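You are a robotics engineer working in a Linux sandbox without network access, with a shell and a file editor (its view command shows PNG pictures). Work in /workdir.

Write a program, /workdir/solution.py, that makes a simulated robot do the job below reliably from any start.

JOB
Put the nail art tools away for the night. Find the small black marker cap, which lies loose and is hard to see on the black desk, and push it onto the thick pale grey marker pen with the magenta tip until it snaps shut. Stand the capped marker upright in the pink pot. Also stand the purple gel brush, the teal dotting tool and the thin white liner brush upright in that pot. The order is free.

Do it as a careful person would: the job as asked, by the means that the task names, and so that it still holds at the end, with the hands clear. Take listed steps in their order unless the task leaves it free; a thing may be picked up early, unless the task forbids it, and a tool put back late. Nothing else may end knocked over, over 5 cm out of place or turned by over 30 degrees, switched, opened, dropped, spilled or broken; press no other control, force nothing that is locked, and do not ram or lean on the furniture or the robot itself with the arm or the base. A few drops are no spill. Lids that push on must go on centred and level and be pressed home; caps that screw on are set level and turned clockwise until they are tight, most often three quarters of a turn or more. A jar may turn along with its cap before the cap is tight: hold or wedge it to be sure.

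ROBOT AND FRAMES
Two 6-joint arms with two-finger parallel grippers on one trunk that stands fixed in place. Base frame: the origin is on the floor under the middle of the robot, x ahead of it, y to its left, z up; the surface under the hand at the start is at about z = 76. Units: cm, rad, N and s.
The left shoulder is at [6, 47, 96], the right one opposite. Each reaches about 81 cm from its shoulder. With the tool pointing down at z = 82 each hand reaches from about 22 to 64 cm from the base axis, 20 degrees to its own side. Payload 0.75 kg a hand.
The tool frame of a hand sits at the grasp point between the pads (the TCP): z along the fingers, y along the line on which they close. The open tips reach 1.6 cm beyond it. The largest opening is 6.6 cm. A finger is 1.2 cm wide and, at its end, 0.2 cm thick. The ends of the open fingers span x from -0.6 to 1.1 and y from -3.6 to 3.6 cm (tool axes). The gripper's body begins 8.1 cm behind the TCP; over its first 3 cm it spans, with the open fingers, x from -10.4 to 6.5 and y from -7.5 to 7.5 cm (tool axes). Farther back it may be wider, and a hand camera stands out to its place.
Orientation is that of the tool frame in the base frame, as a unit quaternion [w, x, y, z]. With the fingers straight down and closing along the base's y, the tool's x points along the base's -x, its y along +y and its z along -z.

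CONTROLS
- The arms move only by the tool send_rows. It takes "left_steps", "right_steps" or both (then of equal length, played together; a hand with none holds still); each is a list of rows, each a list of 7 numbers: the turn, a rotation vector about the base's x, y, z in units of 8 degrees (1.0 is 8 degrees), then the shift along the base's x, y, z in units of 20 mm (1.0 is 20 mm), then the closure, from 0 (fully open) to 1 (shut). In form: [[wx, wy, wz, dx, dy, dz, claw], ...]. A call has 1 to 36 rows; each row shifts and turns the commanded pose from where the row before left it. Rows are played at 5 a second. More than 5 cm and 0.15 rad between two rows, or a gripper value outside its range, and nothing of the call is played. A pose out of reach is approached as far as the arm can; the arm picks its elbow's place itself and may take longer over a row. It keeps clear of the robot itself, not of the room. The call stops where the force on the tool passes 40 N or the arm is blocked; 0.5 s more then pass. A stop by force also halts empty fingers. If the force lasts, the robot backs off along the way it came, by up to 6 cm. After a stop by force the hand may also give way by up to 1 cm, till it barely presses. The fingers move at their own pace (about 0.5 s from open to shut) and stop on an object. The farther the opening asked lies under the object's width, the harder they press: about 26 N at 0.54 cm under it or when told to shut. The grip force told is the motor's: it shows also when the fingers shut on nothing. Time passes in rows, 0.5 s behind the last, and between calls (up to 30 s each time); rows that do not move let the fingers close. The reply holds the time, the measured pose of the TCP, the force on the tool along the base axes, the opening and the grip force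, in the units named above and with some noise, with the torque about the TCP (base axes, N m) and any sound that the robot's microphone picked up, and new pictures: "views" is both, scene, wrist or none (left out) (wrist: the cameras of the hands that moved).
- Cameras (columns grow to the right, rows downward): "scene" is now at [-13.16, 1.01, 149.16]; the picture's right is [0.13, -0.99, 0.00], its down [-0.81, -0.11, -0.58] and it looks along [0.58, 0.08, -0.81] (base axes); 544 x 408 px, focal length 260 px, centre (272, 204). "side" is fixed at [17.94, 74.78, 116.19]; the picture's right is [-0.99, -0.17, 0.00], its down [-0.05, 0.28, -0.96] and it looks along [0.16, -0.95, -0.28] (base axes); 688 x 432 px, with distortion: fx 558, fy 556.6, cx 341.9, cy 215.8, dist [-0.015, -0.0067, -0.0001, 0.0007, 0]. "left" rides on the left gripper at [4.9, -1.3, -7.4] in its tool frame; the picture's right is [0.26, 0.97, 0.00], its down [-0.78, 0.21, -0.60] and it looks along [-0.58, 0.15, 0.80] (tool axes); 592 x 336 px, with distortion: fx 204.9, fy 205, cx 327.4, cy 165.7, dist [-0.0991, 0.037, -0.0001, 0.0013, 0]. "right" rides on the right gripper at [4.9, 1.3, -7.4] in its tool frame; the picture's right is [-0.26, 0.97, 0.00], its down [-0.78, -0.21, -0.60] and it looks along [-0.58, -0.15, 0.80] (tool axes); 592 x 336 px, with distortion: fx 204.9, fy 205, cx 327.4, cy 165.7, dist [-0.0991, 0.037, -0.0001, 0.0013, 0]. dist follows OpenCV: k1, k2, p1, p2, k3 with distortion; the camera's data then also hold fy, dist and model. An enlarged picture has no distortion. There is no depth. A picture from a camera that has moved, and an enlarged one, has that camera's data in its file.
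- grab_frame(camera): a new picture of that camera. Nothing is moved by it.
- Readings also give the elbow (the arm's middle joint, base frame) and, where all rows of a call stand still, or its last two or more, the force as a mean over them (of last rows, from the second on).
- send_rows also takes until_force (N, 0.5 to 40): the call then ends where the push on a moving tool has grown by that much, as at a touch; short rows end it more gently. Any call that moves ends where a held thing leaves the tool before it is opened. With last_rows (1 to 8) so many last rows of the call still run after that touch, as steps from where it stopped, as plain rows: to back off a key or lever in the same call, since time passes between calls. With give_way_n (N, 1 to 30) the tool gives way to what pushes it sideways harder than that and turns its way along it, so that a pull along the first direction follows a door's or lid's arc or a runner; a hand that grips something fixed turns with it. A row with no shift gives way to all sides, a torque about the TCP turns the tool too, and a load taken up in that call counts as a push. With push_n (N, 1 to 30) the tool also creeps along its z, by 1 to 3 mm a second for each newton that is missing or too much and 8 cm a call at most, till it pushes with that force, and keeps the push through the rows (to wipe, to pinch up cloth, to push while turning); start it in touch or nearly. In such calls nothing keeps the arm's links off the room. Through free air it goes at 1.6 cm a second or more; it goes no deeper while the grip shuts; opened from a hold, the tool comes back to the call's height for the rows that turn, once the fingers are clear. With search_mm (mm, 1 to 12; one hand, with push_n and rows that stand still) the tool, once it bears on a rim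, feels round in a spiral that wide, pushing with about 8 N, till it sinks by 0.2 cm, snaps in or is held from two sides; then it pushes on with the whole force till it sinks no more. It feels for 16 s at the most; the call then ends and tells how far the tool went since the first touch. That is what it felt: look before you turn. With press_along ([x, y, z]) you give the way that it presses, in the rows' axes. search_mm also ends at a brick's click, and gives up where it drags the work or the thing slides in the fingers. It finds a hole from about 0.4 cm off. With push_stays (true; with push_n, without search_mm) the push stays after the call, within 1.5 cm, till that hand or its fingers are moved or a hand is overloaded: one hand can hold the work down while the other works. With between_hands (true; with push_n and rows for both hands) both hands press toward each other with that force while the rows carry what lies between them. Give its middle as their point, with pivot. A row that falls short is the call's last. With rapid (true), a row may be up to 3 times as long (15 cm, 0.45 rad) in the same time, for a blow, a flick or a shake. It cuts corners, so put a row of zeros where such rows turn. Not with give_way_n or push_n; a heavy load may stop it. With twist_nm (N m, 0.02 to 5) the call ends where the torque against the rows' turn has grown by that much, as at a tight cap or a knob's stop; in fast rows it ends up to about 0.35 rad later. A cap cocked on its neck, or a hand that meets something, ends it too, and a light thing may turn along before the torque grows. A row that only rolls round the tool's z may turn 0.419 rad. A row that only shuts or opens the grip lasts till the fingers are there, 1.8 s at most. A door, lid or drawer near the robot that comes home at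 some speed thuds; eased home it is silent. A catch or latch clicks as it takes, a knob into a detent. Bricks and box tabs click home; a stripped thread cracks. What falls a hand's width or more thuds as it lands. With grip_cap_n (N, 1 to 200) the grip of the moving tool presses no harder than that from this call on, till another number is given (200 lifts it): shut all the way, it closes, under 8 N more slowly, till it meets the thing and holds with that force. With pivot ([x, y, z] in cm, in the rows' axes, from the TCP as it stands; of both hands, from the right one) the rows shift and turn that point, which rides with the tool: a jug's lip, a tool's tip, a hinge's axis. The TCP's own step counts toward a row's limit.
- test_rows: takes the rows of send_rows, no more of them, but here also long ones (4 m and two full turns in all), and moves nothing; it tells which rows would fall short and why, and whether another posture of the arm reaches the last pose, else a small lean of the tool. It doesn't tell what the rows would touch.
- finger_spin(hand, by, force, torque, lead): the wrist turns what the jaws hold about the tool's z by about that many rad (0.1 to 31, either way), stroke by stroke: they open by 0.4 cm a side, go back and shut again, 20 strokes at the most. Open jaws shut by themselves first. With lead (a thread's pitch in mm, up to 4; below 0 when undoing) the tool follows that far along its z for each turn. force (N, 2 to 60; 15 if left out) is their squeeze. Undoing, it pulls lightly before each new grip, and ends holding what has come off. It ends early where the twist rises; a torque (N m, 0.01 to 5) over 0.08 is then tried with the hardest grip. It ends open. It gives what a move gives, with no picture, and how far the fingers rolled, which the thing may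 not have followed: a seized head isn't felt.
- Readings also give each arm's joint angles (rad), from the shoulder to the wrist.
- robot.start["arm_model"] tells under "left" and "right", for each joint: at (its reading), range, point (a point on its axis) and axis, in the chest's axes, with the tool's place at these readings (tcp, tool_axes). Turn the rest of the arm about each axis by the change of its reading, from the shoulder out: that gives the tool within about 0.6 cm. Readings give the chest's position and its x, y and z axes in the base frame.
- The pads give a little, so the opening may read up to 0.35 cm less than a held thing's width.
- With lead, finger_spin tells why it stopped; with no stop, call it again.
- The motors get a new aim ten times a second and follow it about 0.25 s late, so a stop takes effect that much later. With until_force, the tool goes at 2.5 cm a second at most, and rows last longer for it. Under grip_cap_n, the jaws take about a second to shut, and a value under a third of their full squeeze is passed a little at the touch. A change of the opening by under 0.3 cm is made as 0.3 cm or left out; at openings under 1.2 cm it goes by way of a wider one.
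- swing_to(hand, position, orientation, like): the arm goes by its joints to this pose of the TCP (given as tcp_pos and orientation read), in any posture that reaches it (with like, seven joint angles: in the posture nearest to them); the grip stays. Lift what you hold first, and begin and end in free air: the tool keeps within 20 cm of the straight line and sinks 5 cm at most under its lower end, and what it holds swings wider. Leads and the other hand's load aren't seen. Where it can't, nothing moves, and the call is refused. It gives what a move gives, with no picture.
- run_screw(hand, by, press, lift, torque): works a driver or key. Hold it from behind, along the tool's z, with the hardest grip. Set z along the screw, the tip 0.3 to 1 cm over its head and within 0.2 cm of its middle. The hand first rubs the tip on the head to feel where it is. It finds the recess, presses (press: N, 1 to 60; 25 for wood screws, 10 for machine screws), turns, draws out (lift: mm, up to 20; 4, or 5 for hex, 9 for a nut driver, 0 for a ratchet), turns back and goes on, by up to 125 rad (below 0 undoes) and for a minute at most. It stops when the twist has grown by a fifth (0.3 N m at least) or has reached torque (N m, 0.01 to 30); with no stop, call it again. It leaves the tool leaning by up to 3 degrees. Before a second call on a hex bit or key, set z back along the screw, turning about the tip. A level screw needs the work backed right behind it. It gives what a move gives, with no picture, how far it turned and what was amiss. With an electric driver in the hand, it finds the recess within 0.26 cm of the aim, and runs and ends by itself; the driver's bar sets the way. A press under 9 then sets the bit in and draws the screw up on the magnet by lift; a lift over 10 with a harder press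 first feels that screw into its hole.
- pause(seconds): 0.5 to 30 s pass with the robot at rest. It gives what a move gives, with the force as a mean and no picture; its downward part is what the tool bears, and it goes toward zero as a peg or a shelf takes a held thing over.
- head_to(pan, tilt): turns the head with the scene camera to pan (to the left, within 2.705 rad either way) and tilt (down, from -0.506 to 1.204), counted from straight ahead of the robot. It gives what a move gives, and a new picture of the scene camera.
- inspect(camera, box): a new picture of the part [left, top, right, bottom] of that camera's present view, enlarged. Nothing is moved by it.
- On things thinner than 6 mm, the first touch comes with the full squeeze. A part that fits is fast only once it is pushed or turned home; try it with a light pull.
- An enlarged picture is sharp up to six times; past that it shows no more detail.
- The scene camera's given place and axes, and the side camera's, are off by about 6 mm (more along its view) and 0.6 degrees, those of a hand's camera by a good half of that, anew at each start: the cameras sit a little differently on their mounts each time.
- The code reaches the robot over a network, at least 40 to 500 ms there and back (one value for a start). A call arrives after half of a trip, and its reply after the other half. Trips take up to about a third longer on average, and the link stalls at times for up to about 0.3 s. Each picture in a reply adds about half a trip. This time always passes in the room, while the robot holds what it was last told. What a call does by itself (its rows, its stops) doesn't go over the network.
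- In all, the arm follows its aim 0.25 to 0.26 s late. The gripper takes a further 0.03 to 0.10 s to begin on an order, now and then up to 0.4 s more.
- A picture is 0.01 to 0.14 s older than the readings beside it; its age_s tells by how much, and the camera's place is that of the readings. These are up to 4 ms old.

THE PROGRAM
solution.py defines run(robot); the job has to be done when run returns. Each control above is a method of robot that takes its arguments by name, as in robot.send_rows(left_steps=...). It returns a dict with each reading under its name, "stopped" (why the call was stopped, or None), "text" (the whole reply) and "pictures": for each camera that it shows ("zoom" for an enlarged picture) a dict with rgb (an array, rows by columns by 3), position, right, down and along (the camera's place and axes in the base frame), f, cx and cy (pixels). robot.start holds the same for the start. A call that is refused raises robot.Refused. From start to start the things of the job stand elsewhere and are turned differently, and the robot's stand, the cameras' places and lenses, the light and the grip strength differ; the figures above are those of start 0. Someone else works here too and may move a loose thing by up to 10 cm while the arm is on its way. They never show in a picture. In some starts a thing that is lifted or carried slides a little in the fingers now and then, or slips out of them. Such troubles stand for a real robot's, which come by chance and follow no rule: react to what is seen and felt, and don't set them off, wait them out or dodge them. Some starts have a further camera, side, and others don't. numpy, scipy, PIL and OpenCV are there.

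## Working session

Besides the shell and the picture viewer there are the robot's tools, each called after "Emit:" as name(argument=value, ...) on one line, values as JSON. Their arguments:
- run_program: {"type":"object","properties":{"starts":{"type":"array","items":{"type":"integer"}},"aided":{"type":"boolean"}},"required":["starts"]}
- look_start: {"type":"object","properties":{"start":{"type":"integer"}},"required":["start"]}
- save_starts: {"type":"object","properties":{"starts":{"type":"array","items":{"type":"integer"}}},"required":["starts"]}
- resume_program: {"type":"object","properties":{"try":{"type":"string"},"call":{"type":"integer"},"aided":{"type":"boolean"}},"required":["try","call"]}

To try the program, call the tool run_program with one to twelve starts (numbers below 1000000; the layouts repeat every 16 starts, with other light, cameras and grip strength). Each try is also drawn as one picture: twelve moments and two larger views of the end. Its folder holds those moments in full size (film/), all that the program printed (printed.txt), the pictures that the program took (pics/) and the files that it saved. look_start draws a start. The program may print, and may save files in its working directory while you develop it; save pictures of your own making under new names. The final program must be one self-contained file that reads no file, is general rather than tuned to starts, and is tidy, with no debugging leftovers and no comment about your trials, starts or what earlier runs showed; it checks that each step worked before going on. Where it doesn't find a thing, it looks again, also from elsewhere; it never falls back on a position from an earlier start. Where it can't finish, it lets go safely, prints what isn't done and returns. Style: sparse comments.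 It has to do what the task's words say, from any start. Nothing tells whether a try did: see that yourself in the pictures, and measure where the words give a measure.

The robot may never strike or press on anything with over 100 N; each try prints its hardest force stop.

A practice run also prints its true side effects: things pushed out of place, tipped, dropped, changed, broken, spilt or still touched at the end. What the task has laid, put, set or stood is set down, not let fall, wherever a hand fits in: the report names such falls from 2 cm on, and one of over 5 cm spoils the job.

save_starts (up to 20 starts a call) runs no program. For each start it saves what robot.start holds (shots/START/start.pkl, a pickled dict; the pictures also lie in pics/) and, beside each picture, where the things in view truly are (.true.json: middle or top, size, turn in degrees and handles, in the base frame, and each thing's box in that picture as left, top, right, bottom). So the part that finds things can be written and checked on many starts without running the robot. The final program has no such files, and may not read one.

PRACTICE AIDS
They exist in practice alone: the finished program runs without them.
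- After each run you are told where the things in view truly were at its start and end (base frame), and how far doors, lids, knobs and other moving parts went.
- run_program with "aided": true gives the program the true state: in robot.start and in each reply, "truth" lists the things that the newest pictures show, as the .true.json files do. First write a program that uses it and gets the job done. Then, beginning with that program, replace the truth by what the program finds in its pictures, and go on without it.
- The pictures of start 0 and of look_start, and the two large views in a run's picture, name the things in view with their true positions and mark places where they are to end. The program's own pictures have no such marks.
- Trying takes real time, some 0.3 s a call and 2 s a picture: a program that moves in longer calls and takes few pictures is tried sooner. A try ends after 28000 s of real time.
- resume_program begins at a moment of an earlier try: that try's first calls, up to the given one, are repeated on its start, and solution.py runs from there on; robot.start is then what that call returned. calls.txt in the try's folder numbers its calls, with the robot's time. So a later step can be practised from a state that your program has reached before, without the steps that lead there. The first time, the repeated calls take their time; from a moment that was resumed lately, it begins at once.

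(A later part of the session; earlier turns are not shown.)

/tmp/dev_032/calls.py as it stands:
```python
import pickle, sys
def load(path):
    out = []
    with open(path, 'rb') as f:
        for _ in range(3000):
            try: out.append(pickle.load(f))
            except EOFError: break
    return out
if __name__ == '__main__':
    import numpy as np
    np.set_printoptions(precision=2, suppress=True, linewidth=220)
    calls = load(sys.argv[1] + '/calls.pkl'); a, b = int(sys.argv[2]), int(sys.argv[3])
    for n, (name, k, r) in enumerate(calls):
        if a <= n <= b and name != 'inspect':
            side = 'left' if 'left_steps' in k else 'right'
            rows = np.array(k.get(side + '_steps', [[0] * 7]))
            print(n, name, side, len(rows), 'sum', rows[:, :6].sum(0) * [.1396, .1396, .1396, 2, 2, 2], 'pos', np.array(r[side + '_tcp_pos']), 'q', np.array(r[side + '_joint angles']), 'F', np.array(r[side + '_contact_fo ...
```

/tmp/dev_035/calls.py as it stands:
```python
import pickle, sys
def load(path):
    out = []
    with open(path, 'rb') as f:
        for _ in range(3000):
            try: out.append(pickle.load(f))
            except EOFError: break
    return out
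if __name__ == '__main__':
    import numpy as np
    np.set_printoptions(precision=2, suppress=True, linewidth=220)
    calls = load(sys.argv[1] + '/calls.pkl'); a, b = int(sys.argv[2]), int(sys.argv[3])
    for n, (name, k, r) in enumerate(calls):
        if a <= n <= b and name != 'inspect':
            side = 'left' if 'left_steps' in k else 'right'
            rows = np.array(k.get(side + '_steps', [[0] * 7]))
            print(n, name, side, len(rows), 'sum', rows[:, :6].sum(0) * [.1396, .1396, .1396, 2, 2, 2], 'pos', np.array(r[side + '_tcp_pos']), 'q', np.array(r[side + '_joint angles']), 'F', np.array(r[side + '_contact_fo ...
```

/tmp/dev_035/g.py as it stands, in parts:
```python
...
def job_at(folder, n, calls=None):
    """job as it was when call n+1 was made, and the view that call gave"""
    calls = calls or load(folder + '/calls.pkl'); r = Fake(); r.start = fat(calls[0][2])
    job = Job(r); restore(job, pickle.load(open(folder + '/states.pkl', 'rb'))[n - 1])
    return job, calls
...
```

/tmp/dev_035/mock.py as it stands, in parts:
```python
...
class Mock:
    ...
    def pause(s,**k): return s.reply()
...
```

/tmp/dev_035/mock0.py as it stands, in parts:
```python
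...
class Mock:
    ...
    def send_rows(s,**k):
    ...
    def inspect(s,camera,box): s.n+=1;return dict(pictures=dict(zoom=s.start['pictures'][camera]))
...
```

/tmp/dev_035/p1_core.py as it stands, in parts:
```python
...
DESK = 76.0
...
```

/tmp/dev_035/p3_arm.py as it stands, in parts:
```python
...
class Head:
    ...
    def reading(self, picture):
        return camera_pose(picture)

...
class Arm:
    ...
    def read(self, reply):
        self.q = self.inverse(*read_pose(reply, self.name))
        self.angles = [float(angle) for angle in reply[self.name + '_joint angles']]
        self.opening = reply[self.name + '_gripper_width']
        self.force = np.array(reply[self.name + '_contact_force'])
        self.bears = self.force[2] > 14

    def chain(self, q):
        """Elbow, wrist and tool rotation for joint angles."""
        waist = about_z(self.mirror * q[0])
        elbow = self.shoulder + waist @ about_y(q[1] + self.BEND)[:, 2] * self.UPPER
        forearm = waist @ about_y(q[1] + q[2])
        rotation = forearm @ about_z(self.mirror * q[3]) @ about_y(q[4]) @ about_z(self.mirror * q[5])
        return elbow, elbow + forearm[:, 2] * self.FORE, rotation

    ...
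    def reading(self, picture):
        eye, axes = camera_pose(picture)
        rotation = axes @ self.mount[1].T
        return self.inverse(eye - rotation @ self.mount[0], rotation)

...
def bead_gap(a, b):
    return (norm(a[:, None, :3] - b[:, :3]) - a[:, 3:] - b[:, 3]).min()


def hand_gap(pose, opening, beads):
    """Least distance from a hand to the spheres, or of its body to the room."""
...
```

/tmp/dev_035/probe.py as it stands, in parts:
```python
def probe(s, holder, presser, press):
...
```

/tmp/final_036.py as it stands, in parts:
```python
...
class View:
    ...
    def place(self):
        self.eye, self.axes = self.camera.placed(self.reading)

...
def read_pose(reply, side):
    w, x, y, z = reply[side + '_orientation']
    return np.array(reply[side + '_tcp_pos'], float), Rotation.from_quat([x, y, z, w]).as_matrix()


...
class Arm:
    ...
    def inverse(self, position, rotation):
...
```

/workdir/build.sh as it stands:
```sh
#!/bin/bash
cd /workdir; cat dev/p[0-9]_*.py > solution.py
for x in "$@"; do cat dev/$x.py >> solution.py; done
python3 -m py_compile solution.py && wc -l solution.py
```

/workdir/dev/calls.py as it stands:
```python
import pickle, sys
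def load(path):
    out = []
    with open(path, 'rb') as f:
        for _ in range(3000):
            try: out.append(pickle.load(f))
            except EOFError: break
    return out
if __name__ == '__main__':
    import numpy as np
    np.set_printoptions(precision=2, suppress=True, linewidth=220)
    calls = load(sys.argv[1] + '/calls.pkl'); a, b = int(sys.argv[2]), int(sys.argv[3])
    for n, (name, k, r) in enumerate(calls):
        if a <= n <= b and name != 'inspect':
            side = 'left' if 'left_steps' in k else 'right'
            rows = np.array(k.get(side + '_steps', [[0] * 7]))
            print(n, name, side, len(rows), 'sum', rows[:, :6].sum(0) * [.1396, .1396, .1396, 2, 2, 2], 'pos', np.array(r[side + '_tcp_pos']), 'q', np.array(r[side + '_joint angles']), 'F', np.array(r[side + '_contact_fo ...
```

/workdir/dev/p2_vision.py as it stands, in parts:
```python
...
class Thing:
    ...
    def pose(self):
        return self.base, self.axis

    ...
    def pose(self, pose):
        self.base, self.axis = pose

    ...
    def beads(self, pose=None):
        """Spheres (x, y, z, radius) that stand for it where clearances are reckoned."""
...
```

```bash
cd /workdir && python3 - <<'EOF'
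import json, glob, os, numpy as np, cv2
for s, a, b in ((2011, (42.4, -11.9), (36.7, -11.8)), (2007, (47.6, -1.1), (43.0, -3.7))):
    times = {int(l.split()[0]): l.split()[1] for l in open(f'runs/036_start{s}/calls.txt')}
    print('start', s)
    for f in sorted(glob.glob(f'runs/036_start{s}/pics/*_zoom.json'))[:32]:
        c = json.load(open(f)); im = cv2.imread(f[:-4] + 'png'); n = int(os.path.basename(f)[:3])
        R = np.array([c['right'], c['down'], c['along']]).T; out = []
        hsv = cv2.cvtColor(cv2.blur(im, (3, 3)), cv2.COLOR_BGR2HSV_FULL).astype(float)
        pink = (abs((hsv[..., 0] * 360 / 256 - 338 + 180) % 360 - 180) < 40) & (hsv[..., 1] > 30) & (hsv[..., 2] > 60)
        for p in (a, b):
            pts = np.array([[p[0] + dx, p[1] + dy, z] for dx in (-1.5, 0, 1.5) for dy in (-1.5, 0, 1.5) for z in (77, 79, 81)])
            l = (pts - c['position']) @ R; px = (np.array([c['cx'], c['cy']]) + c['f'] * l[:, :2] / l[:, 2:]).astype(int)
            ok = (l[:, 2] > 0) & (px >= 0).all(1) & (px < im.shape[1::-1]).all(1)
            out.append(f'{pink[px[ok, 1], px[ok, 0]].mean():.1f}' if ok.sum() > 15 else ' - ')
        print(f'  {n}:t{times.get(n)} old/new', *out, 'eye', np.round(c['position']).astype(int), end='\n' if True else '')
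EOF
```

```text
start 2011
  5:t17.5 old/new 1.0 0.5 eye [-13   0 149]
  8:t23.6 old/new  -  0.1 eye [51 12 92]
  11:t36.5 old/new  -   -  eye [27 -6 95]
  14:t42.0 old/new 1.0 0.0 eye [40 23 94]
  17:t52.0 old/new  -   -  eye [26  4 94]
  20:t64.1 old/new 0.9 0.0 eye [36 17 97]
  23:t70.3 old/new 0.4 0.0 eye [ 20   7 100]
  25:t75.2 old/new 0.9 0.0 eye [ 38  -1 102]
  30:t91.1 old/new 0.6 0.4 eye [ 26  -1 103]
  33:t98.5 old/new 0.1 0.7 eye [ 54 -22  95]
  35:t101.8 old/new 0.2 0.3 eye [ 32 -22  96]
  40:t106.0 old/new 0.8 0.4 eye [ 25 -21  98]
  43:t124.4 old/new 0.3 0.9 eye [22 -3 99]
  45:t129.2 old/new 0.0 0.9 eye [ 42 -16 100]
  48:t143.7 old/new 0.0 0.8 eye [ 35 -24  99]
  50:t148.8 old/new 0.4 1.0 eye [-13   0 149]
  51:t153.0 old/new 0.4 1.0 eye [-13   0 149]
  53:t161.2 old/new  -   -  eye [-13   0 149]
  54:t161.6 old/new 0.4 1.0 eye [-13   0 149]
  55:t167.3 old/new  -   -  eye [-13   0 149]
  58:t175.2 old/new  -   -  eye [43 13 91]
  61:t187.1 old/new  -   -  eye [44 15 91]
  65:t199.3 old/new  -   -  eye [37  0 94]
  68:t205.0 old/new  -   -  eye [ 31 -10  92]
  72:t216.7 old/new  -   -  eye [44 17 87]
  75:t219.8 old/new  -   -  eye [45  2 92]
  79:t226.3 old/new 0.2 0.9 eye [ 27  -5 102]
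  81:t228.8 old/new 0.0 0.7 eye [ 38 -24  99]
  85:t234.2 old/new  -   -  eye [ 44 -33  88]
  89:t244.0 old/new  -   -  eye [ 42 -24  93]
  92:t246.3 old/new 0.4 1.0 eye [-13   0 149]
  95:t249.6 old/new 0.5 1.0 eye [-13   0 149]
start 2007
  5:t14.1 old/new 0.9 0.2 eye [-13   0 149]
  8:t19.3 old/new  -   -  eye [30  9 99]
  11:t29.1 old/new 1.0 0.3 eye [39 33 95]
  14:t38.3 old/new 0.9  -  eye [26 -3 94]
  16:t43.9 old/new  -   -  eye [48 12 98]
  20:t56.6 old/new 0.8 0.4 eye [ 21  18 100]
  23:t65.5 old/new 1.0 0.2 eye [36 28 96]
  26:t75.0 old/new  -   -  eye [ 35   3 102]
  32:t97.0 old/new  -  0.0 eye [ 42 -11  90]
  35:t101.7 old/new 0.9 0.0 eye [ 54 -12  95]
  38:t108.7 old/new 0.7 0.1 eye [ 28   7 100]
  41:t109.1 old/new 1.0 0.3 eye [ 25 -11  99]
  44:t121.8 old/new 1.0 0.6 eye [ 24 -16  92]
  47:t125.3 old/new 1.0 0.4 eye [ 36 -14  99]
  49:t131.5 old/new  -  0.0 eye [29  5 97]
  52:t136.1 old/new 0.8 0.2 eye [-13   0 149]
  53:t136.2 old/new  -  0.2 eye [-13   0 149]
  54:t138.0 old/new  -   -  eye [-13   0 149]
  55:t140.2 old/new 0.9 0.2 eye [-13   0 149]
  56:t140.3 old/new 0.9  -  eye [-13   0 149]
  59:t146.4 old/new  -   -  eye [31 -6 88]
  61:t148.4 old/new  -   -  eye [ 41 -19  91]
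  64:t155.2 old/new 0.5 0.8 eye [-13   0 149]
  66:t159.1 old/new 0.5 0.9 eye [-13   0 149]
  70:t167.9 old/new 0.5 0.9 eye [-13   0 149]
  71:t168.2 old/new  -   -  eye [ 48 -16  89]
  74:t180.5 old/new  -   -  eye [ 48 -16  84]
  80:t186.2 old/new 0.5 0.9 eye [-13   0 149]
  84:t191.9 old/new 0.3 0.3 eye [-13   0 149]
  91:t201.3 old/new 0.5 0.8 eye [-13   0 149]
  92:t201.4 old/new 0.5 0.8 eye [-13   0 149]
  95:t204.5 old/new 0.5 0.9 eye [-13   0 149]
```

View /workdir/runs/036_start2010/film.png

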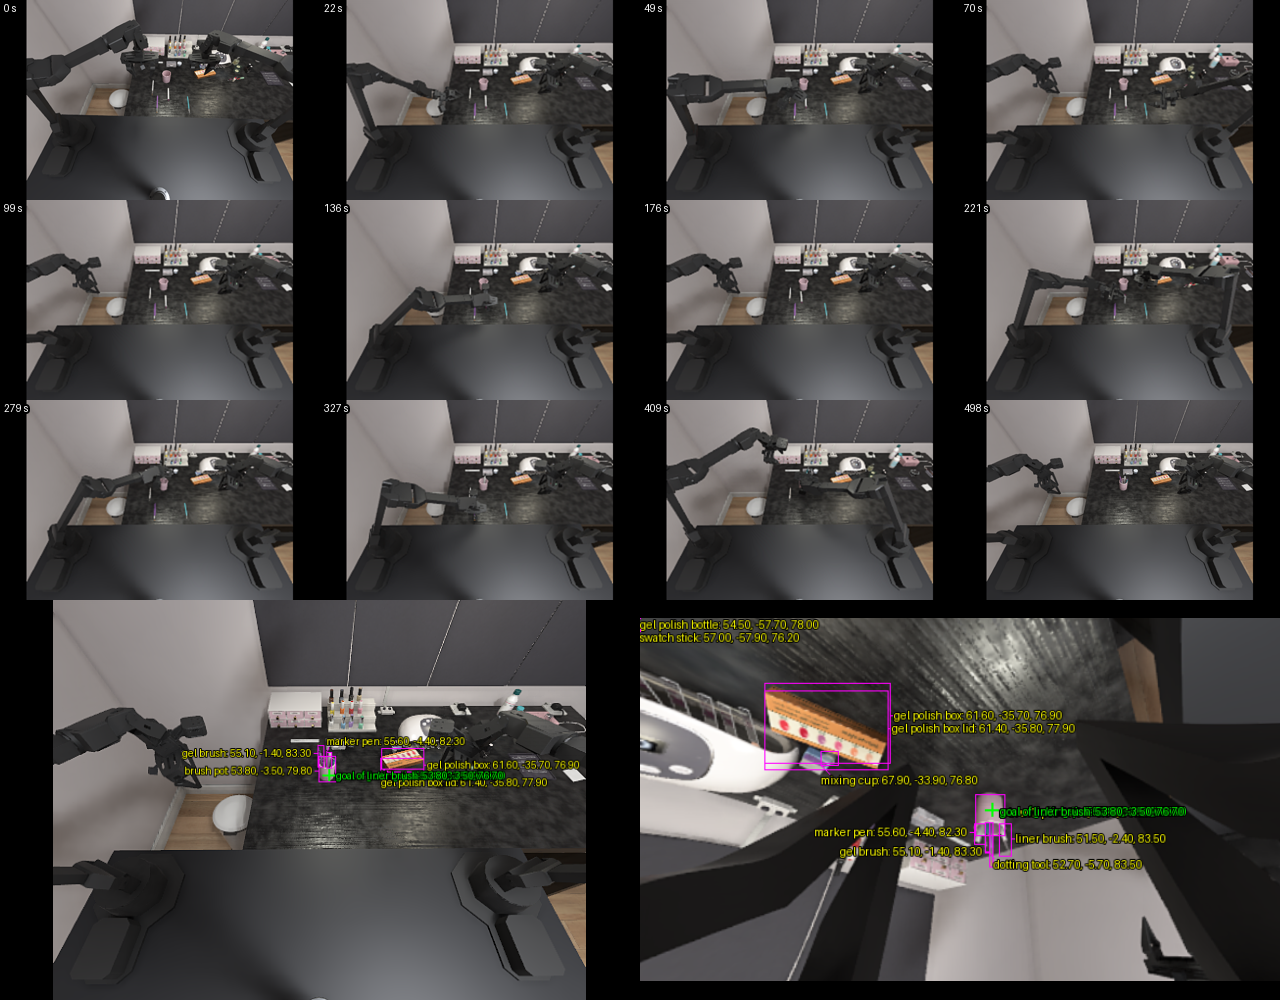

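```bash
cd /workdir && cat dev/t_pot.py && ./build.sh state debug
```

```text
import sys, numpy as np
sys.path.insert(0, 'dev')
from calls import load
for d in sys.argv[1:]:
    last = None
    for n, (name, k, r) in enumerate(load(d + '/calls.pkl')):
        for t in r.get('truth', []):
            if t['name'] == 'brush pot':
                c = np.array(t['centre'])
                if last is not None and np.linalg.norm(c - last[1]) > 0.3:
                    print(d, 'calls', last[0], n, last[1], c, 'tcps', r.get('left_tcp_pos'), r.get('right_tcp_pos'))
                last = n, c
1936 solution.py
```

Emit:
run_program(starts=[2007,2011], aided=true)

```text
start 2007: the program ran to its end; ended at 418 s after 253 calls; force stops 0; side effects: none; picture: runs/037_start2007/film.png
truly, at the start (base frame, cm): marker pen middle [39.1, 5.0, 76.6], turned -90.0 degrees; brush pot middle [47.6, -1.1, 79.8], turned 18.0 degrees; gel brush middle [30.9, 13.0, 76.4], turned -90.0 degrees; dotting tool middle [30.7, -9.0, 76.4], turned -90.0 degrees; liner brush middle [45.7, 17.0, 76.4], turned -90.0 degrees; marker cap middle [45.0, -8.0, 77.1], turned -90.0 degrees
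truly, at the end (base frame, cm): marker pen middle [49.6, -1.2, 82.3], turned 106.0 degrees; brush pot middle [47.6, -1.1, 79.8], turned 18.0 degrees; gel brush middle [49.1, 0.9, 83.3], turned 10.0 degrees; dotting tool middle [48.9, -3.2, 83.5], turned 29.0 degrees; liner brush middle [45.2, -1.2, 83.5], turned -68.0 degrees; gel polish bottle middle [54.5, -47.7, 78.0], turned -46.0 degrees; gel polish box lid middle [61.4, -25.8, 77.9], turned to -0.0 degrees (shut 0.0, open 150.0); swatch stick middle [57.0, -47.9, 76.2], turned -64.0 degrees; marker cap middle [50.7, -1.3, 87.6], turned 9.0 degrees; gel polish box middle [61.6, -25.7, 76.9], turned -72.0 degrees; brush cap middle [56.6, -53.6, 76.8], turned 16.0 degrees
truly, parts that move: gel polish box lid turns from 0 (shut) to 150 (open) degrees: -0 at the start, -0 to -0 on the way, -0 at the end; nail tip case lid turns from 0 (shut) to 115 (open) degrees: -0 at the start, -0 to -0 on the way, -0 at the end; ten second key slides from 0 (shut) to 2 (open) mm: -0 at the start, -0 to -0 on the way, -0 at the end
The marker is capped and all four tools stand in the pot.

start 2011: the program ran to its end; ended at 576 s after 295 calls; force stops 0; side effects: none; picture: runs/037_start2011/film.png
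truly, at the start (base frame, cm): marker pen middle [39.1, -5.0, 76.6], turned -90.0 degrees; brush pot middle [42.4, -11.9, 79.8], turned 163.0 degrees; gel brush middle [30.9, 3.0, 76.4], turned -90.0 degrees; dotting tool middle [30.7, -19.0, 76.4], turned -90.0 degrees; liner brush middle [45.7, 7.0, 76.4], turned -90.0 degrees; gel polish box lid middle [61.4, -35.8, 77.9], turned to -0.0 degrees (shut 0.0, open 150.0); gel polish box middle [61.6, -35.7, 76.9], turned -72.0 degrees; mixing cup middle [67.9, -33.9, 76.8], turned -90.0 degrees
truly, at the end (base frame, cm): marker pen middle [43.9, -13.2, 82.3], turned 53.0 degrees; brush pot middle [42.4, -11.9, 79.8], turned 163.0 degrees; gel brush middle [43.4, -9.9, 83.0], turned -28.0 degrees; dotting tool middle [40.5, -10.3, 83.5], turned 80.0 degrees; liner brush middle [44.8, -11.0, 83.5], turned -154.0 degrees; marker cap middle [44.8, -13.8, 87.6], turned -68.0 degrees; gel polish box lid middle [61.4, -35.8, 77.9], turned to -0.0 degrees (shut 0.0, open 150.0); gel polish box middle [61.6, -35.7, 76.9], turned -72.0 degrees; gel polish bottle middle [54.5, -57.7, 78.0], turned -46.0 degrees; swatch stick middle [57.0, -57.9, 76.2], turned -64.0 degrees; mixing cup middle [67.9, -33.9, 76.8], turned -90.0 degrees
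truly, parts that move: gel polish box lid turns from 0 (shut) to 150 (open) degrees: -0 at the start, -0 to -0 on the way, -0 at the end; nail tip case lid turns from 0 (shut) to 115 (open) degrees: -0 at the start, -0 to -0 on the way, -0 at the end
Setback: the liner brush is not under the hand.
The marker is capped and all four tools stand in the pot.
```

```bash
cd /workdir && cat > dev/t_clear.py <<'EOF'
exec(open('/workdir/dev/g.py').read())
import json, glob, os
for s, pot, lo, hi in ((2011, (42.4, -11.9), 24, 46), (2007, (47.6, -1.1), 54, 67)):
    calls = load(f'runs/037_start{s}/calls.pkl')
    job, _ = job_at(f'runs/037_start{s}', 70, calls)
    job.pot.pose = np.array([*pot, DESK]), Z; beads = job.pot.beads(); arm = job.arms[1]; arm.opening = 6.6
    for run in ('036', '037'):
        last = arm.home; print(s, run)
        for f in sorted(glob.glob(f'runs/{run}_start{s}/pics/*_zoom.json')):
            n = int(os.path.basename(f)[:3]); c = json.load(open(f))
            if not lo <= n <= hi or c['position'][2] > 140 or (s == 2011 and n < 27): continue
            q = arm.reading(c)
            def gap(q):
                return min(hand_gap(arm.pose(q), 6.6, beads), bead_gap(np.c_[np.linspace(*arm.chain(q)[:2], 12), np.full(12, 4.5)], beads))
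            print('  ', n, 'eye', np.round(c['position']).astype(int), 'tcp', arm.pose(q)[0].round(), f'gap there {gap(q):.1f}, on straight joint way {min(gap(p) for p in np.linspace(last, q, 40)):.1f}, on way home {min(gap(p) for p in np.linspace(arm.home, q, 40)):.1f}')
            last = q
EOF
timeout 200 python3 dev/t_clear.py; sed -n '24,34p' runs/036_start2011/calls.txt | tr '\n' ';'; echo; sed -n '52,64p' runs/036_start2007/calls.txt | tr '\n' ';'; echo; timeout 300 python3 dev/t_pot.py runs/03[0-5]_start* | cut -c1-200
```

```text
2011 036
   30 eye [ 26  -1 103] tcp [28. -4. 95.] gap there 6.0, on straight joint way 6.0, on way home 6.0
   33 eye [ 54 -22  95] tcp [ 47. -19.  89.] gap there 6.0, on straight joint way 1.3, on way home 6.0
   35 eye [ 32 -22  96] tcp [ 32. -19.  88.] gap there 4.4, on straight joint way 4.1, on way home 4.4
   40 eye [ 25 -21  98] tcp [ 27. -14.  91.] gap there 4.8, on straight joint way -2.0, on way home 4.8
   43 eye [22 -3 99] tcp [27. -0. 92.] gap there 3.7, on straight joint way 3.7, on way home 3.7
   45 eye [ 42 -16 100] tcp [ 42. -10.  93.] gap there 6.0, on straight joint way 3.7, on way home 6.0
2011 037
   30 eye [ 26  -1 103] tcp [28. -4. 95.] gap there 6.0, on straight joint way 6.0, on way home 6.0
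   33 eye [ 54 -22  95] tcp [ 47. -19.  89.] gap there 6.0, on straight joint way 1.3, on way home 6.0
   36 eye [ 32 -22  96] tcp [ 31. -19.  88.] gap there 4.4, on straight joint way 4.2, on way home 4.4
   40 eye [ 25 -21  98] tcp [ 27. -14.  91.] gap there 4.9, on straight joint way -1.9, on way home 4.9
   43 eye [22 -3 99] tcp [27. -0. 92.] gap there 3.7, on straight joint way 3.7, on way home 3.7
   45 eye [ 42 -16 100] tcp [ 42. -10.  93.] gap there 6.0, on straight joint way 3.7, on way home 6.0
2007 036
   59 eye [31 -6 88] tcp [38. -4. 83.] gap there 4.1, on straight joint way 4.1, on way home 4.1
   61 eye [ 41 -19  91] tcp [ 45. -13.  86.] gap there 6.0, on straight joint way 3.4, on way home 6.0
2007 037
   59 eye [31 -6 88] tcp [38. -4. 83.] gap there 3.9, on straight joint way 3.9, on way home 3.9
   61 eye [ 41 -19  91] tcp [ 45. -13.  86.] gap there 6.0, on straight joint way 3.3, on way home 6.0
24 74.9 s send_rows;25 75.2 s inspect;26 84.4 s send_rows;27 86.7 s send_rows;28 87.1 s inspect;29 90.7 s send_rows;30 91.1 s inspect;31 95.1 s send_rows;32 95.6 s inspect;33 98.5 s send_rows;34 98.9 s inspect;
52 136.1 s inspect;53 136.2 s inspect;54 138.0 s send_rows;55 140.2 s send_rows;56 140.3 s inspect;57 142.8 s send_rows;58 144.4 s send_rows;59 146.4 s send_rows;60 147.8 s send_rows;61 148.4 s inspect;62 154.2 s send_rows;63 155.2 s send_rows;64 155.2 s inspect;
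runs/032_start77 calls 44 45 [51.5  1.5 79.8] [44.3  2.8 79.8] tcps [30.43, 33.28, 101.57] [45.34, -7.85, 86.11]
runs/032_start82 calls 69 70 [53.2 -6.5 79.8] [ 51.6 -12.   79.8] tcps [37.84, 5.15, 84.17] [43.86, -7.97, 85.13]
runs/032_start82 calls 70 71 [ 51.6 -12.   79.8] [ 50.9 -14.4  79.8] tcps [37.84, 5.14, 84.17] [45.1, -8.46, 85.81]
runs/033_start86 calls 587 588 [53.9 -1.  79.8] [50.7 -1.6 80.8] tcps [47.42, 12.95, 108.25] [49.86, -1.38, 87.73]
runs/033_start86 calls 588 589 [50.7 -1.6 80.8] [51.1 -1.7 80.8] tcps [47.45, 12.95, 108.26] [49.81, -1.5, 86.19]
runs/033_start86 calls 595 596 [51.2 -1.7 80.8] [46.8 -1.3 79.1] tcps [31.01, 33.02, 101.7] [49.96, -2.14, 90.98]
runs/034_start93 calls 78 79 [51.5  1.5 79.8] [52.4 -6.1 79.8] tcps [38.58, 5.0, 85.01] [43.88, -3.08, 84.96]
```

```bash
cd /workdir && cat > solution.py <<'EOF'
def run(robot):
    for _ in range(4):
        r = robot.inspect(camera='scene', box=[180, 120, 380, 270])
        p = robot.pause(seconds=1.0)
        print([t['centre'] for t in r.get('truth', []) if t['name'] == 'brush pot'], 'right tcp', p['right_tcp_pos'], 'time', p['time'])
EOF
```

```text
(no output)
```

Emit:
resume_program(try="036_start2007", call=61, aided=true)

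```text
start 2007: the program ran to its end; ended at 155 s after 8 calls; force stops 0; side effects: marker/cap is still touched; picture: runs/038_start2007/film.png
truly, at the start (base frame, cm): marker pen middle [39.1, 5.0, 76.6], turned -90.0 degrees; brush pot middle [47.6, -1.1, 79.8], turned 18.0 degrees; gel brush middle [30.9, 13.0, 76.4], turned -90.0 degrees; dotting tool middle [30.7, -9.0, 76.4], turned -90.0 degrees; liner brush middle [45.7, 17.0, 76.4], turned -90.0 degrees; marker cap middle [45.0, -8.0, 77.1], turned -90.0 degrees
truly, at the end (base frame, cm): marker pen middle [39.1, 5.0, 76.6], turned -90.0 degrees; brush pot middle [43.0, -3.7, 79.8], turned 25.0 degrees; gel brush middle [30.9, 13.0, 76.4], turned -90.0 degrees; dotting tool middle [30.7, -9.0, 76.4], turned -90.0 degrees; liner brush middle [45.7, 17.0, 76.4], turned -90.0 degrees; marker cap middle [45.4, -7.8, 84.2], turned -90.0 degrees; gel polish box lid middle [61.4, -25.8, 77.9], turned to -0.0 degrees (shut 0.0, open 150.0); gel polish box middle [61.6, -25.7, 76.9], turned -72.0 degrees; jar lid middle [72.0, -5.0, 78.1], turned -90.0 degrees; mixing cup middle [67.9, -23.9, 76.8], turned -90.0 degrees; nail tip case lid middle [71.9, 2.0, 77.9], turned to -0.0 degrees (shut 0.0, open 115.0); false nail tip middle [72.4, -0.6, 76.4], turned 10.0 degrees; false nail tip middle [72.0, 1.2, 76.4], turned 4.0 degrees; nail tip case middle [72.0, 2.0, 76.9], turned -90.0 degrees; false nail tip middle [72.4, 3.0, 76.4], turned -2.0 degrees; false nail tip middle [72.0, 4.8, 76.4], turned -8.0 degrees
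truly, parts that move: gel polish box lid turns from 0 (shut) to 150 (open) degrees: -0 at the start, -0 to -0 on the way, -0 at the end; nail tip case lid turns from 0 (shut) to 115 (open) degrees: -0 at the start, -0 to -0 on the way, -0 at the end
[[43.0, -3.7, 79.8]] right tcp [45.43, -8.4, 84.72] time 150.2
[[43.0, -3.7, 79.8]] right tcp [45.45, -8.38, 84.81] time 151.9
[[43.0, -3.7, 79.8]] right tcp [45.54, -8.34, 84.89] time 153.7
[[43.0, -3.7, 79.8]] right tcp [45.55, -8.34, 84.93] time 155.4
```

Emit:
resume_program(try="036_start2011", call=30, aided=true)

```text
start 2011: the program ran to its end; ended at 101 s after 8 calls; force stops 0; side effects: none; picture: runs/039_start2011/film.png
truly, at the start (base frame, cm): marker pen middle [39.1, -5.0, 76.6], turned -90.0 degrees; brush pot middle [42.4, -11.9, 79.8], turned 163.0 degrees; gel brush middle [30.9, 3.0, 76.4], turned -90.0 degrees; dotting tool middle [30.7, -19.0, 76.4], turned -90.0 degrees; liner brush middle [45.7, 7.0, 76.4], turned -90.0 degrees; gel polish box lid middle [61.4, -35.8, 77.9], turned to -0.0 degrees (shut 0.0, open 150.0); gel polish box middle [61.6, -35.7, 76.9], turned -72.0 degrees; mixing cup middle [67.9, -33.9, 76.8], turned -90.0 degrees
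truly, at the end (base frame, cm): marker pen middle [39.1, -5.0, 76.6], turned -90.0 degrees; brush pot middle [36.7, -11.8, 79.8], turned 160.0 degrees; gel brush middle [30.9, 3.0, 76.4], turned -90.0 degrees; dotting tool middle [30.7, -19.0, 76.4], turned -90.0 degrees; liner brush middle [45.7, 7.0, 76.4], turned -90.0 degrees; marker cap middle [45.0, -18.0, 77.1], turned -90.0 degrees
truly, parts that move: gel polish box lid turns from 0 (shut) to 150 (open) degrees: -0 at the start, -0 to -0 on the way, -0 at the end; nail tip case lid turns from 0 (shut) to 115 (open) degrees: -0 at the start, -0 to -0 on the way, -0 at the end
[[36.7, -11.8, 79.8]] right tcp [27.12, -1.18, 91.41] time 93.8
[[36.7, -11.8, 79.8]] right tcp [27.11, -1.15, 91.41] time 96.3
[[36.7, -11.8, 79.8]] right tcp [27.1, -1.13, 91.41] time 98.8
[[36.7, -11.8, 79.8]] right tcp [27.09, -1.12, 91.39] time 101.2
```

```bash
cd /workdir && python3 - <<'EOF'
import json, glob, os, numpy as np
for s, lo, hi in ((2011, 17, 36), (2007, 34, 62)):
    calls = [l.split() for l in open(f'runs/036_start{s}/calls.txt')]
    pics = iter(sorted(glob.glob(f'runs/036_start{s}/pics/*_zoom.json'))); out = []
    for c in calls:
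        text = f'{c[0]}:{c[1]}s'
        if c[3] == 'inspect':
            f = next(pics); text += f' pic{os.path.basename(f)[:3]} eye{np.round(json.load(open(f))["position"]).astype(int).tolist()}'
        if lo <= int(c[0]) <= hi: out.append(text)
    print(s, ' | '.join(out))
EOF
```

```text
2011 17:52.0s | 18:52.4s pic025 eye[38, -1, 102] | 19:58.3s | 20:64.1s | 21:64.5s pic030 eye[26, -1, 103] | 22:69.9s | 23:70.3s pic033 eye[54, -22, 95] | 24:74.9s | 25:75.2s pic035 eye[32, -22, 96] | 26:84.4s | 27:86.7s | 28:87.1s pic040 eye[25, -21, 98] | 29:90.7s | 30:91.1s pic043 eye[22, -3, 99] | 31:95.1s | 32:95.6s pic045 eye[42, -16, 100] | 33:98.5s | 34:98.9s pic048 eye[35, -24, 99] | 35:101.8s | 36:103.4s pic050 eye[-13, 0, 149]
2007 34:101.6s | 35:101.7s pic049 eye[29, 5, 97] | 36:107.0s | 37:108.3s pic052 eye[-13, 0, 149] | 38:108.7s pic053 eye[-13, 0, 149] | 39:108.8s pic054 eye[-13, 0, 149] | 40:109.0s pic055 eye[-13, 0, 149] | 41:109.1s pic056 eye[-13, 0, 149] | 42:117.9s | 43:118.0s pic059 eye[31, -6, 88] | 44:121.8s | 45:121.9s pic061 eye[41, -19, 91] | 46:125.3s | 47:125.3s pic064 eye[-13, 0, 149] | 48:131.4s | 49:131.5s pic066 eye[-13, 0, 149] | 50:134.8s | 51:136.0s | 52:136.1s pic070 eye[-13, 0, 149] | 53:136.2s pic071 eye[48, -16, 89] | 54:138.0s | 55:140.2s | 56:140.3s pic074 eye[48, -16, 84] | 57:142.8s | 58:144.4s | 59:146.4s | 60:147.8s | 61:148.4s pic080 eye[-13, 0, 149] | 62:154.2s
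```

```bash
cd /workdir && cat > solution.py <<'EOF'
def run(robot):
    for _ in range(3):
        r = robot.inspect(camera='scene', box=[180, 120, 380, 270])
        p = robot.pause(seconds=0.5)
        print([t['centre'] for t in r.get('truth', []) if t['name'] == 'brush pot'], 'right tcp', p['right_tcp_pos'], 'elbow', p['right_elbow'], 'time', p['time'])
EOF
```

```text
(no output)
```

Emit:
resume_program(try="036_start2007", call=43, aided=true)

```text
start 2007: the program ran to its end; ended at 122 s after 6 calls; force stops 0; side effects: none; picture: runs/040_start2007/film.png
truly, at the start (base frame, cm): marker pen middle [39.1, 5.0, 76.6], turned -90.0 degrees; brush pot middle [47.6, -1.1, 79.8], turned 18.0 degrees; gel brush middle [30.9, 13.0, 76.4], turned -90.0 degrees; dotting tool middle [30.7, -9.0, 76.4], turned -90.0 degrees; liner brush middle [45.7, 17.0, 76.4], turned -90.0 degrees; marker cap middle [45.0, -8.0, 77.1], turned -90.0 degrees
truly, at the end (base frame, cm): marker pen middle [39.1, 5.0, 76.6], turned -90.0 degrees; brush pot middle [47.6, -1.1, 79.8], turned 18.0 degrees; gel brush middle [30.9, 13.0, 76.4], turned -90.0 degrees; dotting tool middle [30.7, -9.0, 76.4], turned -90.0 degrees; liner brush middle [45.7, 17.0, 76.4], turned -90.0 degrees; marker cap middle [45.0, -8.0, 77.1], turned -90.0 degrees; gel polish box lid middle [61.4, -25.8, 77.9], turned to -0.0 degrees (shut 0.0, open 150.0); gel polish box middle [61.6, -25.7, 76.9], turned -72.0 degrees; jar lid middle [72.0, -5.0, 78.1], turned -90.0 degrees; glitter jar middle [72.0, -5.0, 77.1], turned -90.0 degrees; nail tip case lid middle [71.9, 2.0, 77.9], turned to -0.0 degrees (shut 0.0, open 115.0); false nail tip middle [72.0, 1.2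, 76.4], turned 4.0 degrees; nail tip case middle [72.0, 2.0, 76.9], turned -90.0 degrees; false nail tip middle [72.4, -0.6, 76.4], turned 10.0 degrees; false nail tip middle [72.4, 3.0, 76.4], turned -2.0 degrees; false nail tip middle [72.0, 4.8, 76.4], turned -8.0 degrees
truly, parts that move: gel polish box lid turns from 0 (shut) to 150 (open) degrees: -0 at the start, -0 to -0 on the way, -0 at the end; nail tip case lid turns from 0 (shut) to 115 (open) degrees: -0 at the start, -0 to -0 on the way, -0 at the end
[[47.6, -1.1, 79.8]] right tcp [38.11, -4.39, 83.65] elbow [15.22, -21.91, 110.79] time 119.2
[[47.6, -1.1, 79.8]] right tcp [38.11, -4.37, 83.66] elbow [15.22, -21.91, 110.79] time 120.5
[[47.6, -1.1, 79.8]] right tcp [38.09, -4.34, 83.67] elbow [15.22, -21.91, 110.79] time 121.7
```

Emit:
resume_program(try="036_start2011", call=28, aided=true)

```text
start 2011: the program ran to its end; ended at 93 s after 6 calls; force stops 0; side effects: none; picture: runs/041_start2011/film.png
truly, at the start (base frame, cm): marker pen middle [39.1, -5.0, 76.6], turned -90.0 degrees; brush pot middle [42.4, -11.9, 79.8], turned 163.0 degrees; gel brush middle [30.9, 3.0, 76.4], turned -90.0 degrees; dotting tool middle [30.7, -19.0, 76.4], turned -90.0 degrees; liner brush middle [45.7, 7.0, 76.4], turned -90.0 degrees; gel polish box lid middle [61.4, -35.8, 77.9], turned to -0.0 degrees (shut 0.0, open 150.0); gel polish box middle [61.6, -35.7, 76.9], turned -72.0 degrees; mixing cup middle [67.9, -33.9, 76.8], turned -90.0 degrees
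truly, at the end (base frame, cm): marker pen middle [39.1, -5.0, 76.6], turned -90.0 degrees; brush pot middle [36.7, -11.8, 79.8], turned 160.0 degrees; gel brush middle [30.9, 3.0, 76.4], turned -90.0 degrees; dotting tool middle [30.7, -19.0, 76.4], turned -90.0 degrees; liner brush middle [45.7, 7.0, 76.4], turned -90.0 degrees; marker cap middle [45.0, -18.0, 77.1], turned -90.0 degrees; gel polish box lid middle [61.4, -35.8, 77.9], turned to -0.0 degrees (shut 0.0, open 150.0); gel polish box middle [61.6, -35.7, 76.9], turned -72.0 degrees
truly, parts that move: gel polish box lid turns from 0 (shut) to 150 (open) degrees: -0 at the start, -0 to -0 on the way, -0 at the end; nail tip case lid turns from 0 (shut) to 115 (open) degrees: -0 at the start, -0 to -0 on the way, -0 at the end
[[36.7, -11.8, 79.8]] right tcp [27.34, -15.58, 91.2] elbow [7.69, -41.31, 125.98] time 89.3
[[36.7, -11.8, 79.8]] right tcp [27.32, -15.6, 91.15] elbow [7.69, -41.31, 125.98] time 91.2
[[36.7, -11.8, 79.8]] right tcp [27.31, -15.61, 91.12] elbow [7.69, -41.31, 125.98] time 93.2
```

```bash
cd /workdir && python3 - <<'EOF'
import sys, numpy as np
sys.path.insert(0, 'dev')
from calls import load
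plans = {}
for s, lo, hi in ((2011, 24, 31), (2007, 41, 49)):
    calls = load(f'runs/037_start{s}/calls.pkl')
    for n in range(lo, hi):
        name, k, r = calls[n]
        print(s, n, name, {a: len(b) for a, b in k.items() if 'steps' in a}, k.get('camera', ''), r.get('right_tcp_pos'))
EOF
```

```text
2011 24 send_rows {'right_steps': 13}  [32.4, -19.07, 88.27]
2011 25 inspect {} right None
2011 26 send_rows {'right_steps': 36}  [27.32, -17.53, 95.26]
2011 27 send_rows {'right_steps': 7}  [27.44, -15.27, 91.4]
2011 28 inspect {} right None
2011 29 send_rows {'right_steps': 11}  [26.99, -1.25, 91.46]
2011 30 inspect {} right None
2007 41 inspect {} scene None
2007 42 send_rows {'right_steps': 16}  [38.28, -4.47, 83.56]
2007 43 inspect {} right None
2007 44 send_rows {'right_steps': 16}  [44.66, -13.17, 85.59]
2007 45 inspect {} right None
2007 46 send_rows {'right_steps': 12}  [31.45, -33.14, 101.92]
2007 47 inspect {} scene None
2007 48 send_rows {'left_steps': 5}  [31.34, -33.22, 101.85]
```

```bash
cd /workdir && python3 - <<'EOF'
import sys, numpy as np
sys.path.insert(0, 'dev')
from calls import load
plans = {}
for s, ns in ((2011, (26, 27)), (2007, (44, 46))):
    calls = load(f'runs/037_start{s}/calls.pkl')
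    plans[s] = sum((calls[n][1]['right_steps'] for n in ns), [])
open('solution.py', 'w').write(f'''import pickle
PLANS = {plans!r}
def run(robot):
    p = robot.pause(seconds=0.5)
    rows = PLANS[2011 if p['right_tcp_pos'][1] < -12 else 2007]
    log = []
    for k in range(0, len(rows), 2):
        p = robot.send_rows(right_steps=rows[k:k + 2])
        pot = []
        for camera, box in (('scene', [180, 120, 380, 270]), ('left', [0, 0, 592, 336])):
            r = robot.inspect(camera=camera, box=box)
            pot = [t['centre'] for t in r.get('truth', []) if t['name'] == 'brush pot']
            if pot: break
        log.append((k, pot, p['right_tcp_pos'], p['right_orientation'], p['right_contact_force'], p['time']))
    pickle.dump(log, open('probe.pkl', 'wb'))
''')
EOF
```

```text
(no output)
```

Emit:
resume_program(try="036_start2007", call=43, aided=true)

```text
start 2007: the program ran to its end; ended at 135 s after 29 calls; force stops 0; side effects: none; picture: runs/042_start2007/film.png
truly, at the start (base frame, cm): marker pen middle [39.1, 5.0, 76.6], turned -90.0 degrees; brush pot middle [47.6, -1.1, 79.8], turned 18.0 degrees; gel brush middle [30.9, 13.0, 76.4], turned -90.0 degrees; dotting tool middle [30.7, -9.0, 76.4], turned -90.0 degrees; liner brush middle [45.7, 17.0, 76.4], turned -90.0 degrees; marker cap middle [45.0, -8.0, 77.1], turned -90.0 degrees
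truly, at the end (base frame, cm): marker pen middle [39.1, 5.0, 76.6], turned -90.0 degrees; brush pot middle [43.0, -3.7, 79.8], turned 25.0 degrees; gel brush middle [30.9, 13.0, 76.4], turned -90.0 degrees; dotting tool middle [30.7, -9.0, 76.4], turned -90.0 degrees; liner brush middle [45.7, 17.0, 76.4], turned -90.0 degrees; gel polish bottle middle [54.5, -47.7, 78.0], turned -46.0 degrees; marker cap middle [45.0, -8.0, 77.1], turned -90.0 degrees; gel polish box lid middle [61.4, -25.8, 77.9], turned to -0.0 degrees (shut 0.0, open 150.0); swatch stick middle [57.0, -47.9, 76.2], turned -64.0 degrees; gel polish box middle [61.6, -25.7, 76.9], turned -72.0 degrees; brush cap middle [56.6, -53.6, 76.8], turned 16.0 degrees
truly, parts that move: gel polish box lid turns from 0 (shut) to 150 (open) degrees: -0 at the start, -0 to -0 on the way, -0 at the end; nail tip case lid turns from 0 (shut) to 115 (open) degrees: -0 at the start, -0 to -0 on the way, -0 at the end; ten second key slides from 0 (shut) to 2 (open) mm: -0 at the start, -0 to -0 on the way, -0 at the end; thirty second key slides from 0 (shut) to 2 (open) mm: -0 at the start, -0 to -0 on the way, -0 at the end
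```

Emit:
resume_program(try="036_start2011", call=25, aided=true)

```text
start 2011: the program ran to its end; ended at 119 s after 45 calls; force stops 0; side effects: none; picture: runs/043_start2011/film.png
truly, at the start (base frame, cm): marker pen middle [39.1, -5.0, 76.6], turned -90.0 degrees; brush pot middle [42.4, -11.9, 79.8], turned 163.0 degrees; gel brush middle [30.9, 3.0, 76.4], turned -90.0 degrees; dotting tool middle [30.7, -19.0, 76.4], turned -90.0 degrees; liner brush middle [45.7, 7.0, 76.4], turned -90.0 degrees; gel polish box lid middle [61.4, -35.8, 77.9], turned to -0.0 degrees (shut 0.0, open 150.0); gel polish box middle [61.6, -35.7, 76.9], turned -72.0 degrees; mixing cup middle [67.9, -33.9, 76.8], turned -90.0 degrees
truly, at the end (base frame, cm): marker pen middle [39.1, -5.0, 76.6], turned -90.0 degrees; brush pot middle [36.7, -11.8, 79.8], turned 160.0 degrees; gel brush middle [30.9, 3.0, 76.4], turned -90.0 degrees; dotting tool middle [30.7, -19.0, 76.4], turned -90.0 degrees; liner brush middle [45.7, 7.0, 76.4], turned -90.0 degrees; marker cap middle [45.0, -18.0, 77.1], turned -90.0 degrees; gel polish box lid middle [61.4, -35.8, 77.9], turned to -0.0 degrees (shut 0.0, open 150.0); gel polish box middle [61.6, -35.7, 76.9], turned -72.0 degrees
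truly, parts that move: gel polish box lid turns from 0 (shut) to 150 (open) degrees: -0 at the start, -0 to -0 on the way, -0 at the end; nail tip case lid turns from 0 (shut) to 115 (open) degrees: -0 at the start, -0 to -0 on the way, -0 at the end
```

```bash
cd /workdir && ./build.sh && md5sum solution.py /tmp/final_036.py runs/036_start2000/solution.py; cat > dev/t_probe.py <<'EOF'
exec(open('/workdir/dev/g.py').read())
for s, run, pot in ((2007, '042', (47.6, -1.1)), (2011, '043', (42.4, -11.9))):
    job, _ = job_at(f'runs/037_start{s}', 70); arm = job.arms[1]; print(s)
    for k, seen, tcp, quat, force, t in pickle.load(open(f'runs/{run}_start{s}/probe.pkl', 'rb')):
        q = arm.inverse(*read_pose({'right_tcp_pos': tcp, 'right_orientation': quat}, 'right')); pose = arm.pose(q)
        def gap(place):
            job.pot.pose = np.array([*place[:2], DESK]), Z
            return bead_gap(arm.beads(pose, 6.6), job.pot.beads())
        print(f'  row {k} t{t} pot {seen[0] if seen else None} tcp {pose[0].round(1)} gap to first place {gap(pot):.1f}', f'to present {gap(seen[0]):.1f}' if seen else '')
EOF
timeout 200 python3 dev/t_probe.py
```

```text
1804 solution.py
002551fe972551b49fc5f3404cad0fc9  solution.py
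002551fe972551b49fc5f3404cad0fc9  /tmp/final_036.py
002551fe972551b49fc5f3404cad0fc9  runs/036_start2000/solution.py
2007
  row 0 t120.1 pot [47.6, -1.1, 79.8] tcp [37.6 -3.8 86.8] gap to first place 6.2 to present 6.2
  row 2 t121.3 pot [43.0, -3.7, 79.8] tcp [38.9 -6.3 86.5] gap to first place 5.8 to present 2.8
  row 4 t122.5 pot [43.0, -3.7, 79.8] tcp [39.6 -8.5 85.2] gap to first place 6.1 to present 2.7
  row 6 t123.7 pot [43.0, -3.7, 79.8] tcp [ 40.5 -10.   85.1] gap to first place 6.9 to present 3.6
  row 8 t124.8 pot [43.0, -3.7, 79.8] tcp [ 42.1 -11.1  86.1] gap to first place 7.9 to present 3.3
  row 10 t126.0 pot [43.0, -3.7, 79.8] tcp [ 44.4 -12.5  85.7] gap to first place 7.3 to present 3.2
  row 12 t127.2 pot [43.0, -3.7, 79.8] tcp [ 44.3 -12.5  85.4] gap to first place 7.3 to present 3.2
  row 14 t128.3 pot [43.0, -3.7, 79.8] tcp [ 44.3 -12.5  85.4] gap to first place 7.3 to present 3.2
  row 16 t129.5 pot [43.0, -3.7, 79.8] tcp [ 43.6 -14.8  88.9] gap to first place 10.6 to present 7.0
  row 18 t130.6 pot [43.0, -3.7, 79.8] tcp [ 41.9 -18.5  93. ] gap to first place 16.2 to present 12.7
  row 20 t131.8 pot [43.0, -3.7, 79.8] tcp [ 39.8 -22.4  96.6] gap to first place 21.8 to present 18.4
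  row 22 t132.9 pot [43.0, -3.7, 79.8] tcp [ 36.7 -26.4  99.5] gap to first place 27.6 to present 24.0
  row 24 t134.1 pot [43.0, -3.7, 79.8] tcp [ 33.1 -30.4 101.5] gap to first place 33.2 to present 29.4
  row 26 t135.2 pot [43.0, -3.7, 79.8] tcp [ 31.2 -32.4 102.3] gap to first place 35.8 to present 32.0
2011
  row 0 t78.2 pot [36.7, -11.8, 79.8] tcp [ 31.4 -18.3  93.1] gap to first place 10.7 to present 9.3
  row 2 t80.1 pot [36.7, -11.8, 79.8] tcp [ 30.8 -18.8  96.6] gap to first place 14.3 to present 13.1
  row 4 t82.0 pot [36.7, -11.8, 79.8] tcp [ 29.1 -18.9  95.5] gap to first place 14.3 to present 12.4
  row 6 t83.8 pot [36.7, -11.8, 79.8] tcp [ 27.5 -19.   94.3] gap to first place 14.5 to present 11.8
  row 8 t85.6 pot [36.7, -11.8, 79.8] tcp [ 26.3 -19.2  93.4] gap to first place 15.0 to present 11.8
  row 10 t87.6 pot [36.7, -11.8, 79.8] tcp [ 25.3 -19.8  92.5] gap to first place 15.7 to present 11.8
  row 12 t89.4 pot [36.7, -11.8, 79.8] tcp [ 24.6 -20.3  91.7] gap to first place 16.5 to present 12.2
  row 14 t91.3 pot [36.7, -11.8, 79.8] tcp [ 24.1 -20.8  91.1] gap to first place 17.2 to present 12.6
  row 16 t93.2 pot [36.7, -11.8, 79.8] tcp [ 24.  -21.3  90.7] gap to first place 17.8 to present 13.1
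  row 18 t95.3 pot [36.7, -11.8, 79.8] tcp [ 24.1 -21.6  90.5] gap to first place 17.4 to present 13.5
  row 20 t97.2 pot [36.7, -11.8, 79.8] tcp [ 24.2 -21.9  90.4] gap to first place 16.9 to present 13.1
  row 22 t99.0 pot [36.7, -11.8, 79.8] tcp [ 24.7 -21.9  90.5] gap to first place 16.0 to present 12.5
  row 24 t101.0 pot [36.7, -11.8, 79.8] tcp [ 25.2 -21.7  90.8] gap to first place 15.2 to present 11.8
  row 26 t102.9 pot [36.7, -11.8, 79.8] tcp [ 25.7 -21.2  91.4] gap to first place 14.6 to present 11.3
  row 28 t104.7 pot [36.7, -11.8, 79.8] tcp [ 26.3 -20.4  92.2] gap to first place 14.2 to present 11.2
  row 30 t106.6 pot [36.7, -11.8, 79.8] tcp [ 26.7 -19.4  92.9] gap to first place 14.2 to present 11.3
  row 32 t108.7 pot [36.7, -11.8, 79.8] tcp [ 26.8 -18.   94.2] gap to first place 15.0 to present 12.2
  row 34 t110.6 pot [36.7, -11.8, 79.8] tcp [ 26.8 -16.6  95.2] gap to first place 15.9 to present 12.3
  row 36 t112.6 pot [36.7, -11.8, 79.8] tcp [ 26.4 -15.1  96.5] gap to first place 16.3 to present 12.7
  row 38 t114.5 pot [36.7, -11.8, 79.8] tcp [ 26.4 -14.4  91.7] gap to first place 13.4 to present 9.0
  row 40 t116.3 pot [36.7, -11.8, 79.8] tcp [ 26.3 -14.4  91.6] gap to first place 13.3 to present 8.9
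  row 42 t118.0 pot [36.7, -11.8, 79.8] tcp [ 26.3 -14.4  91.5] gap to first place 13.3 to present 8.9
```

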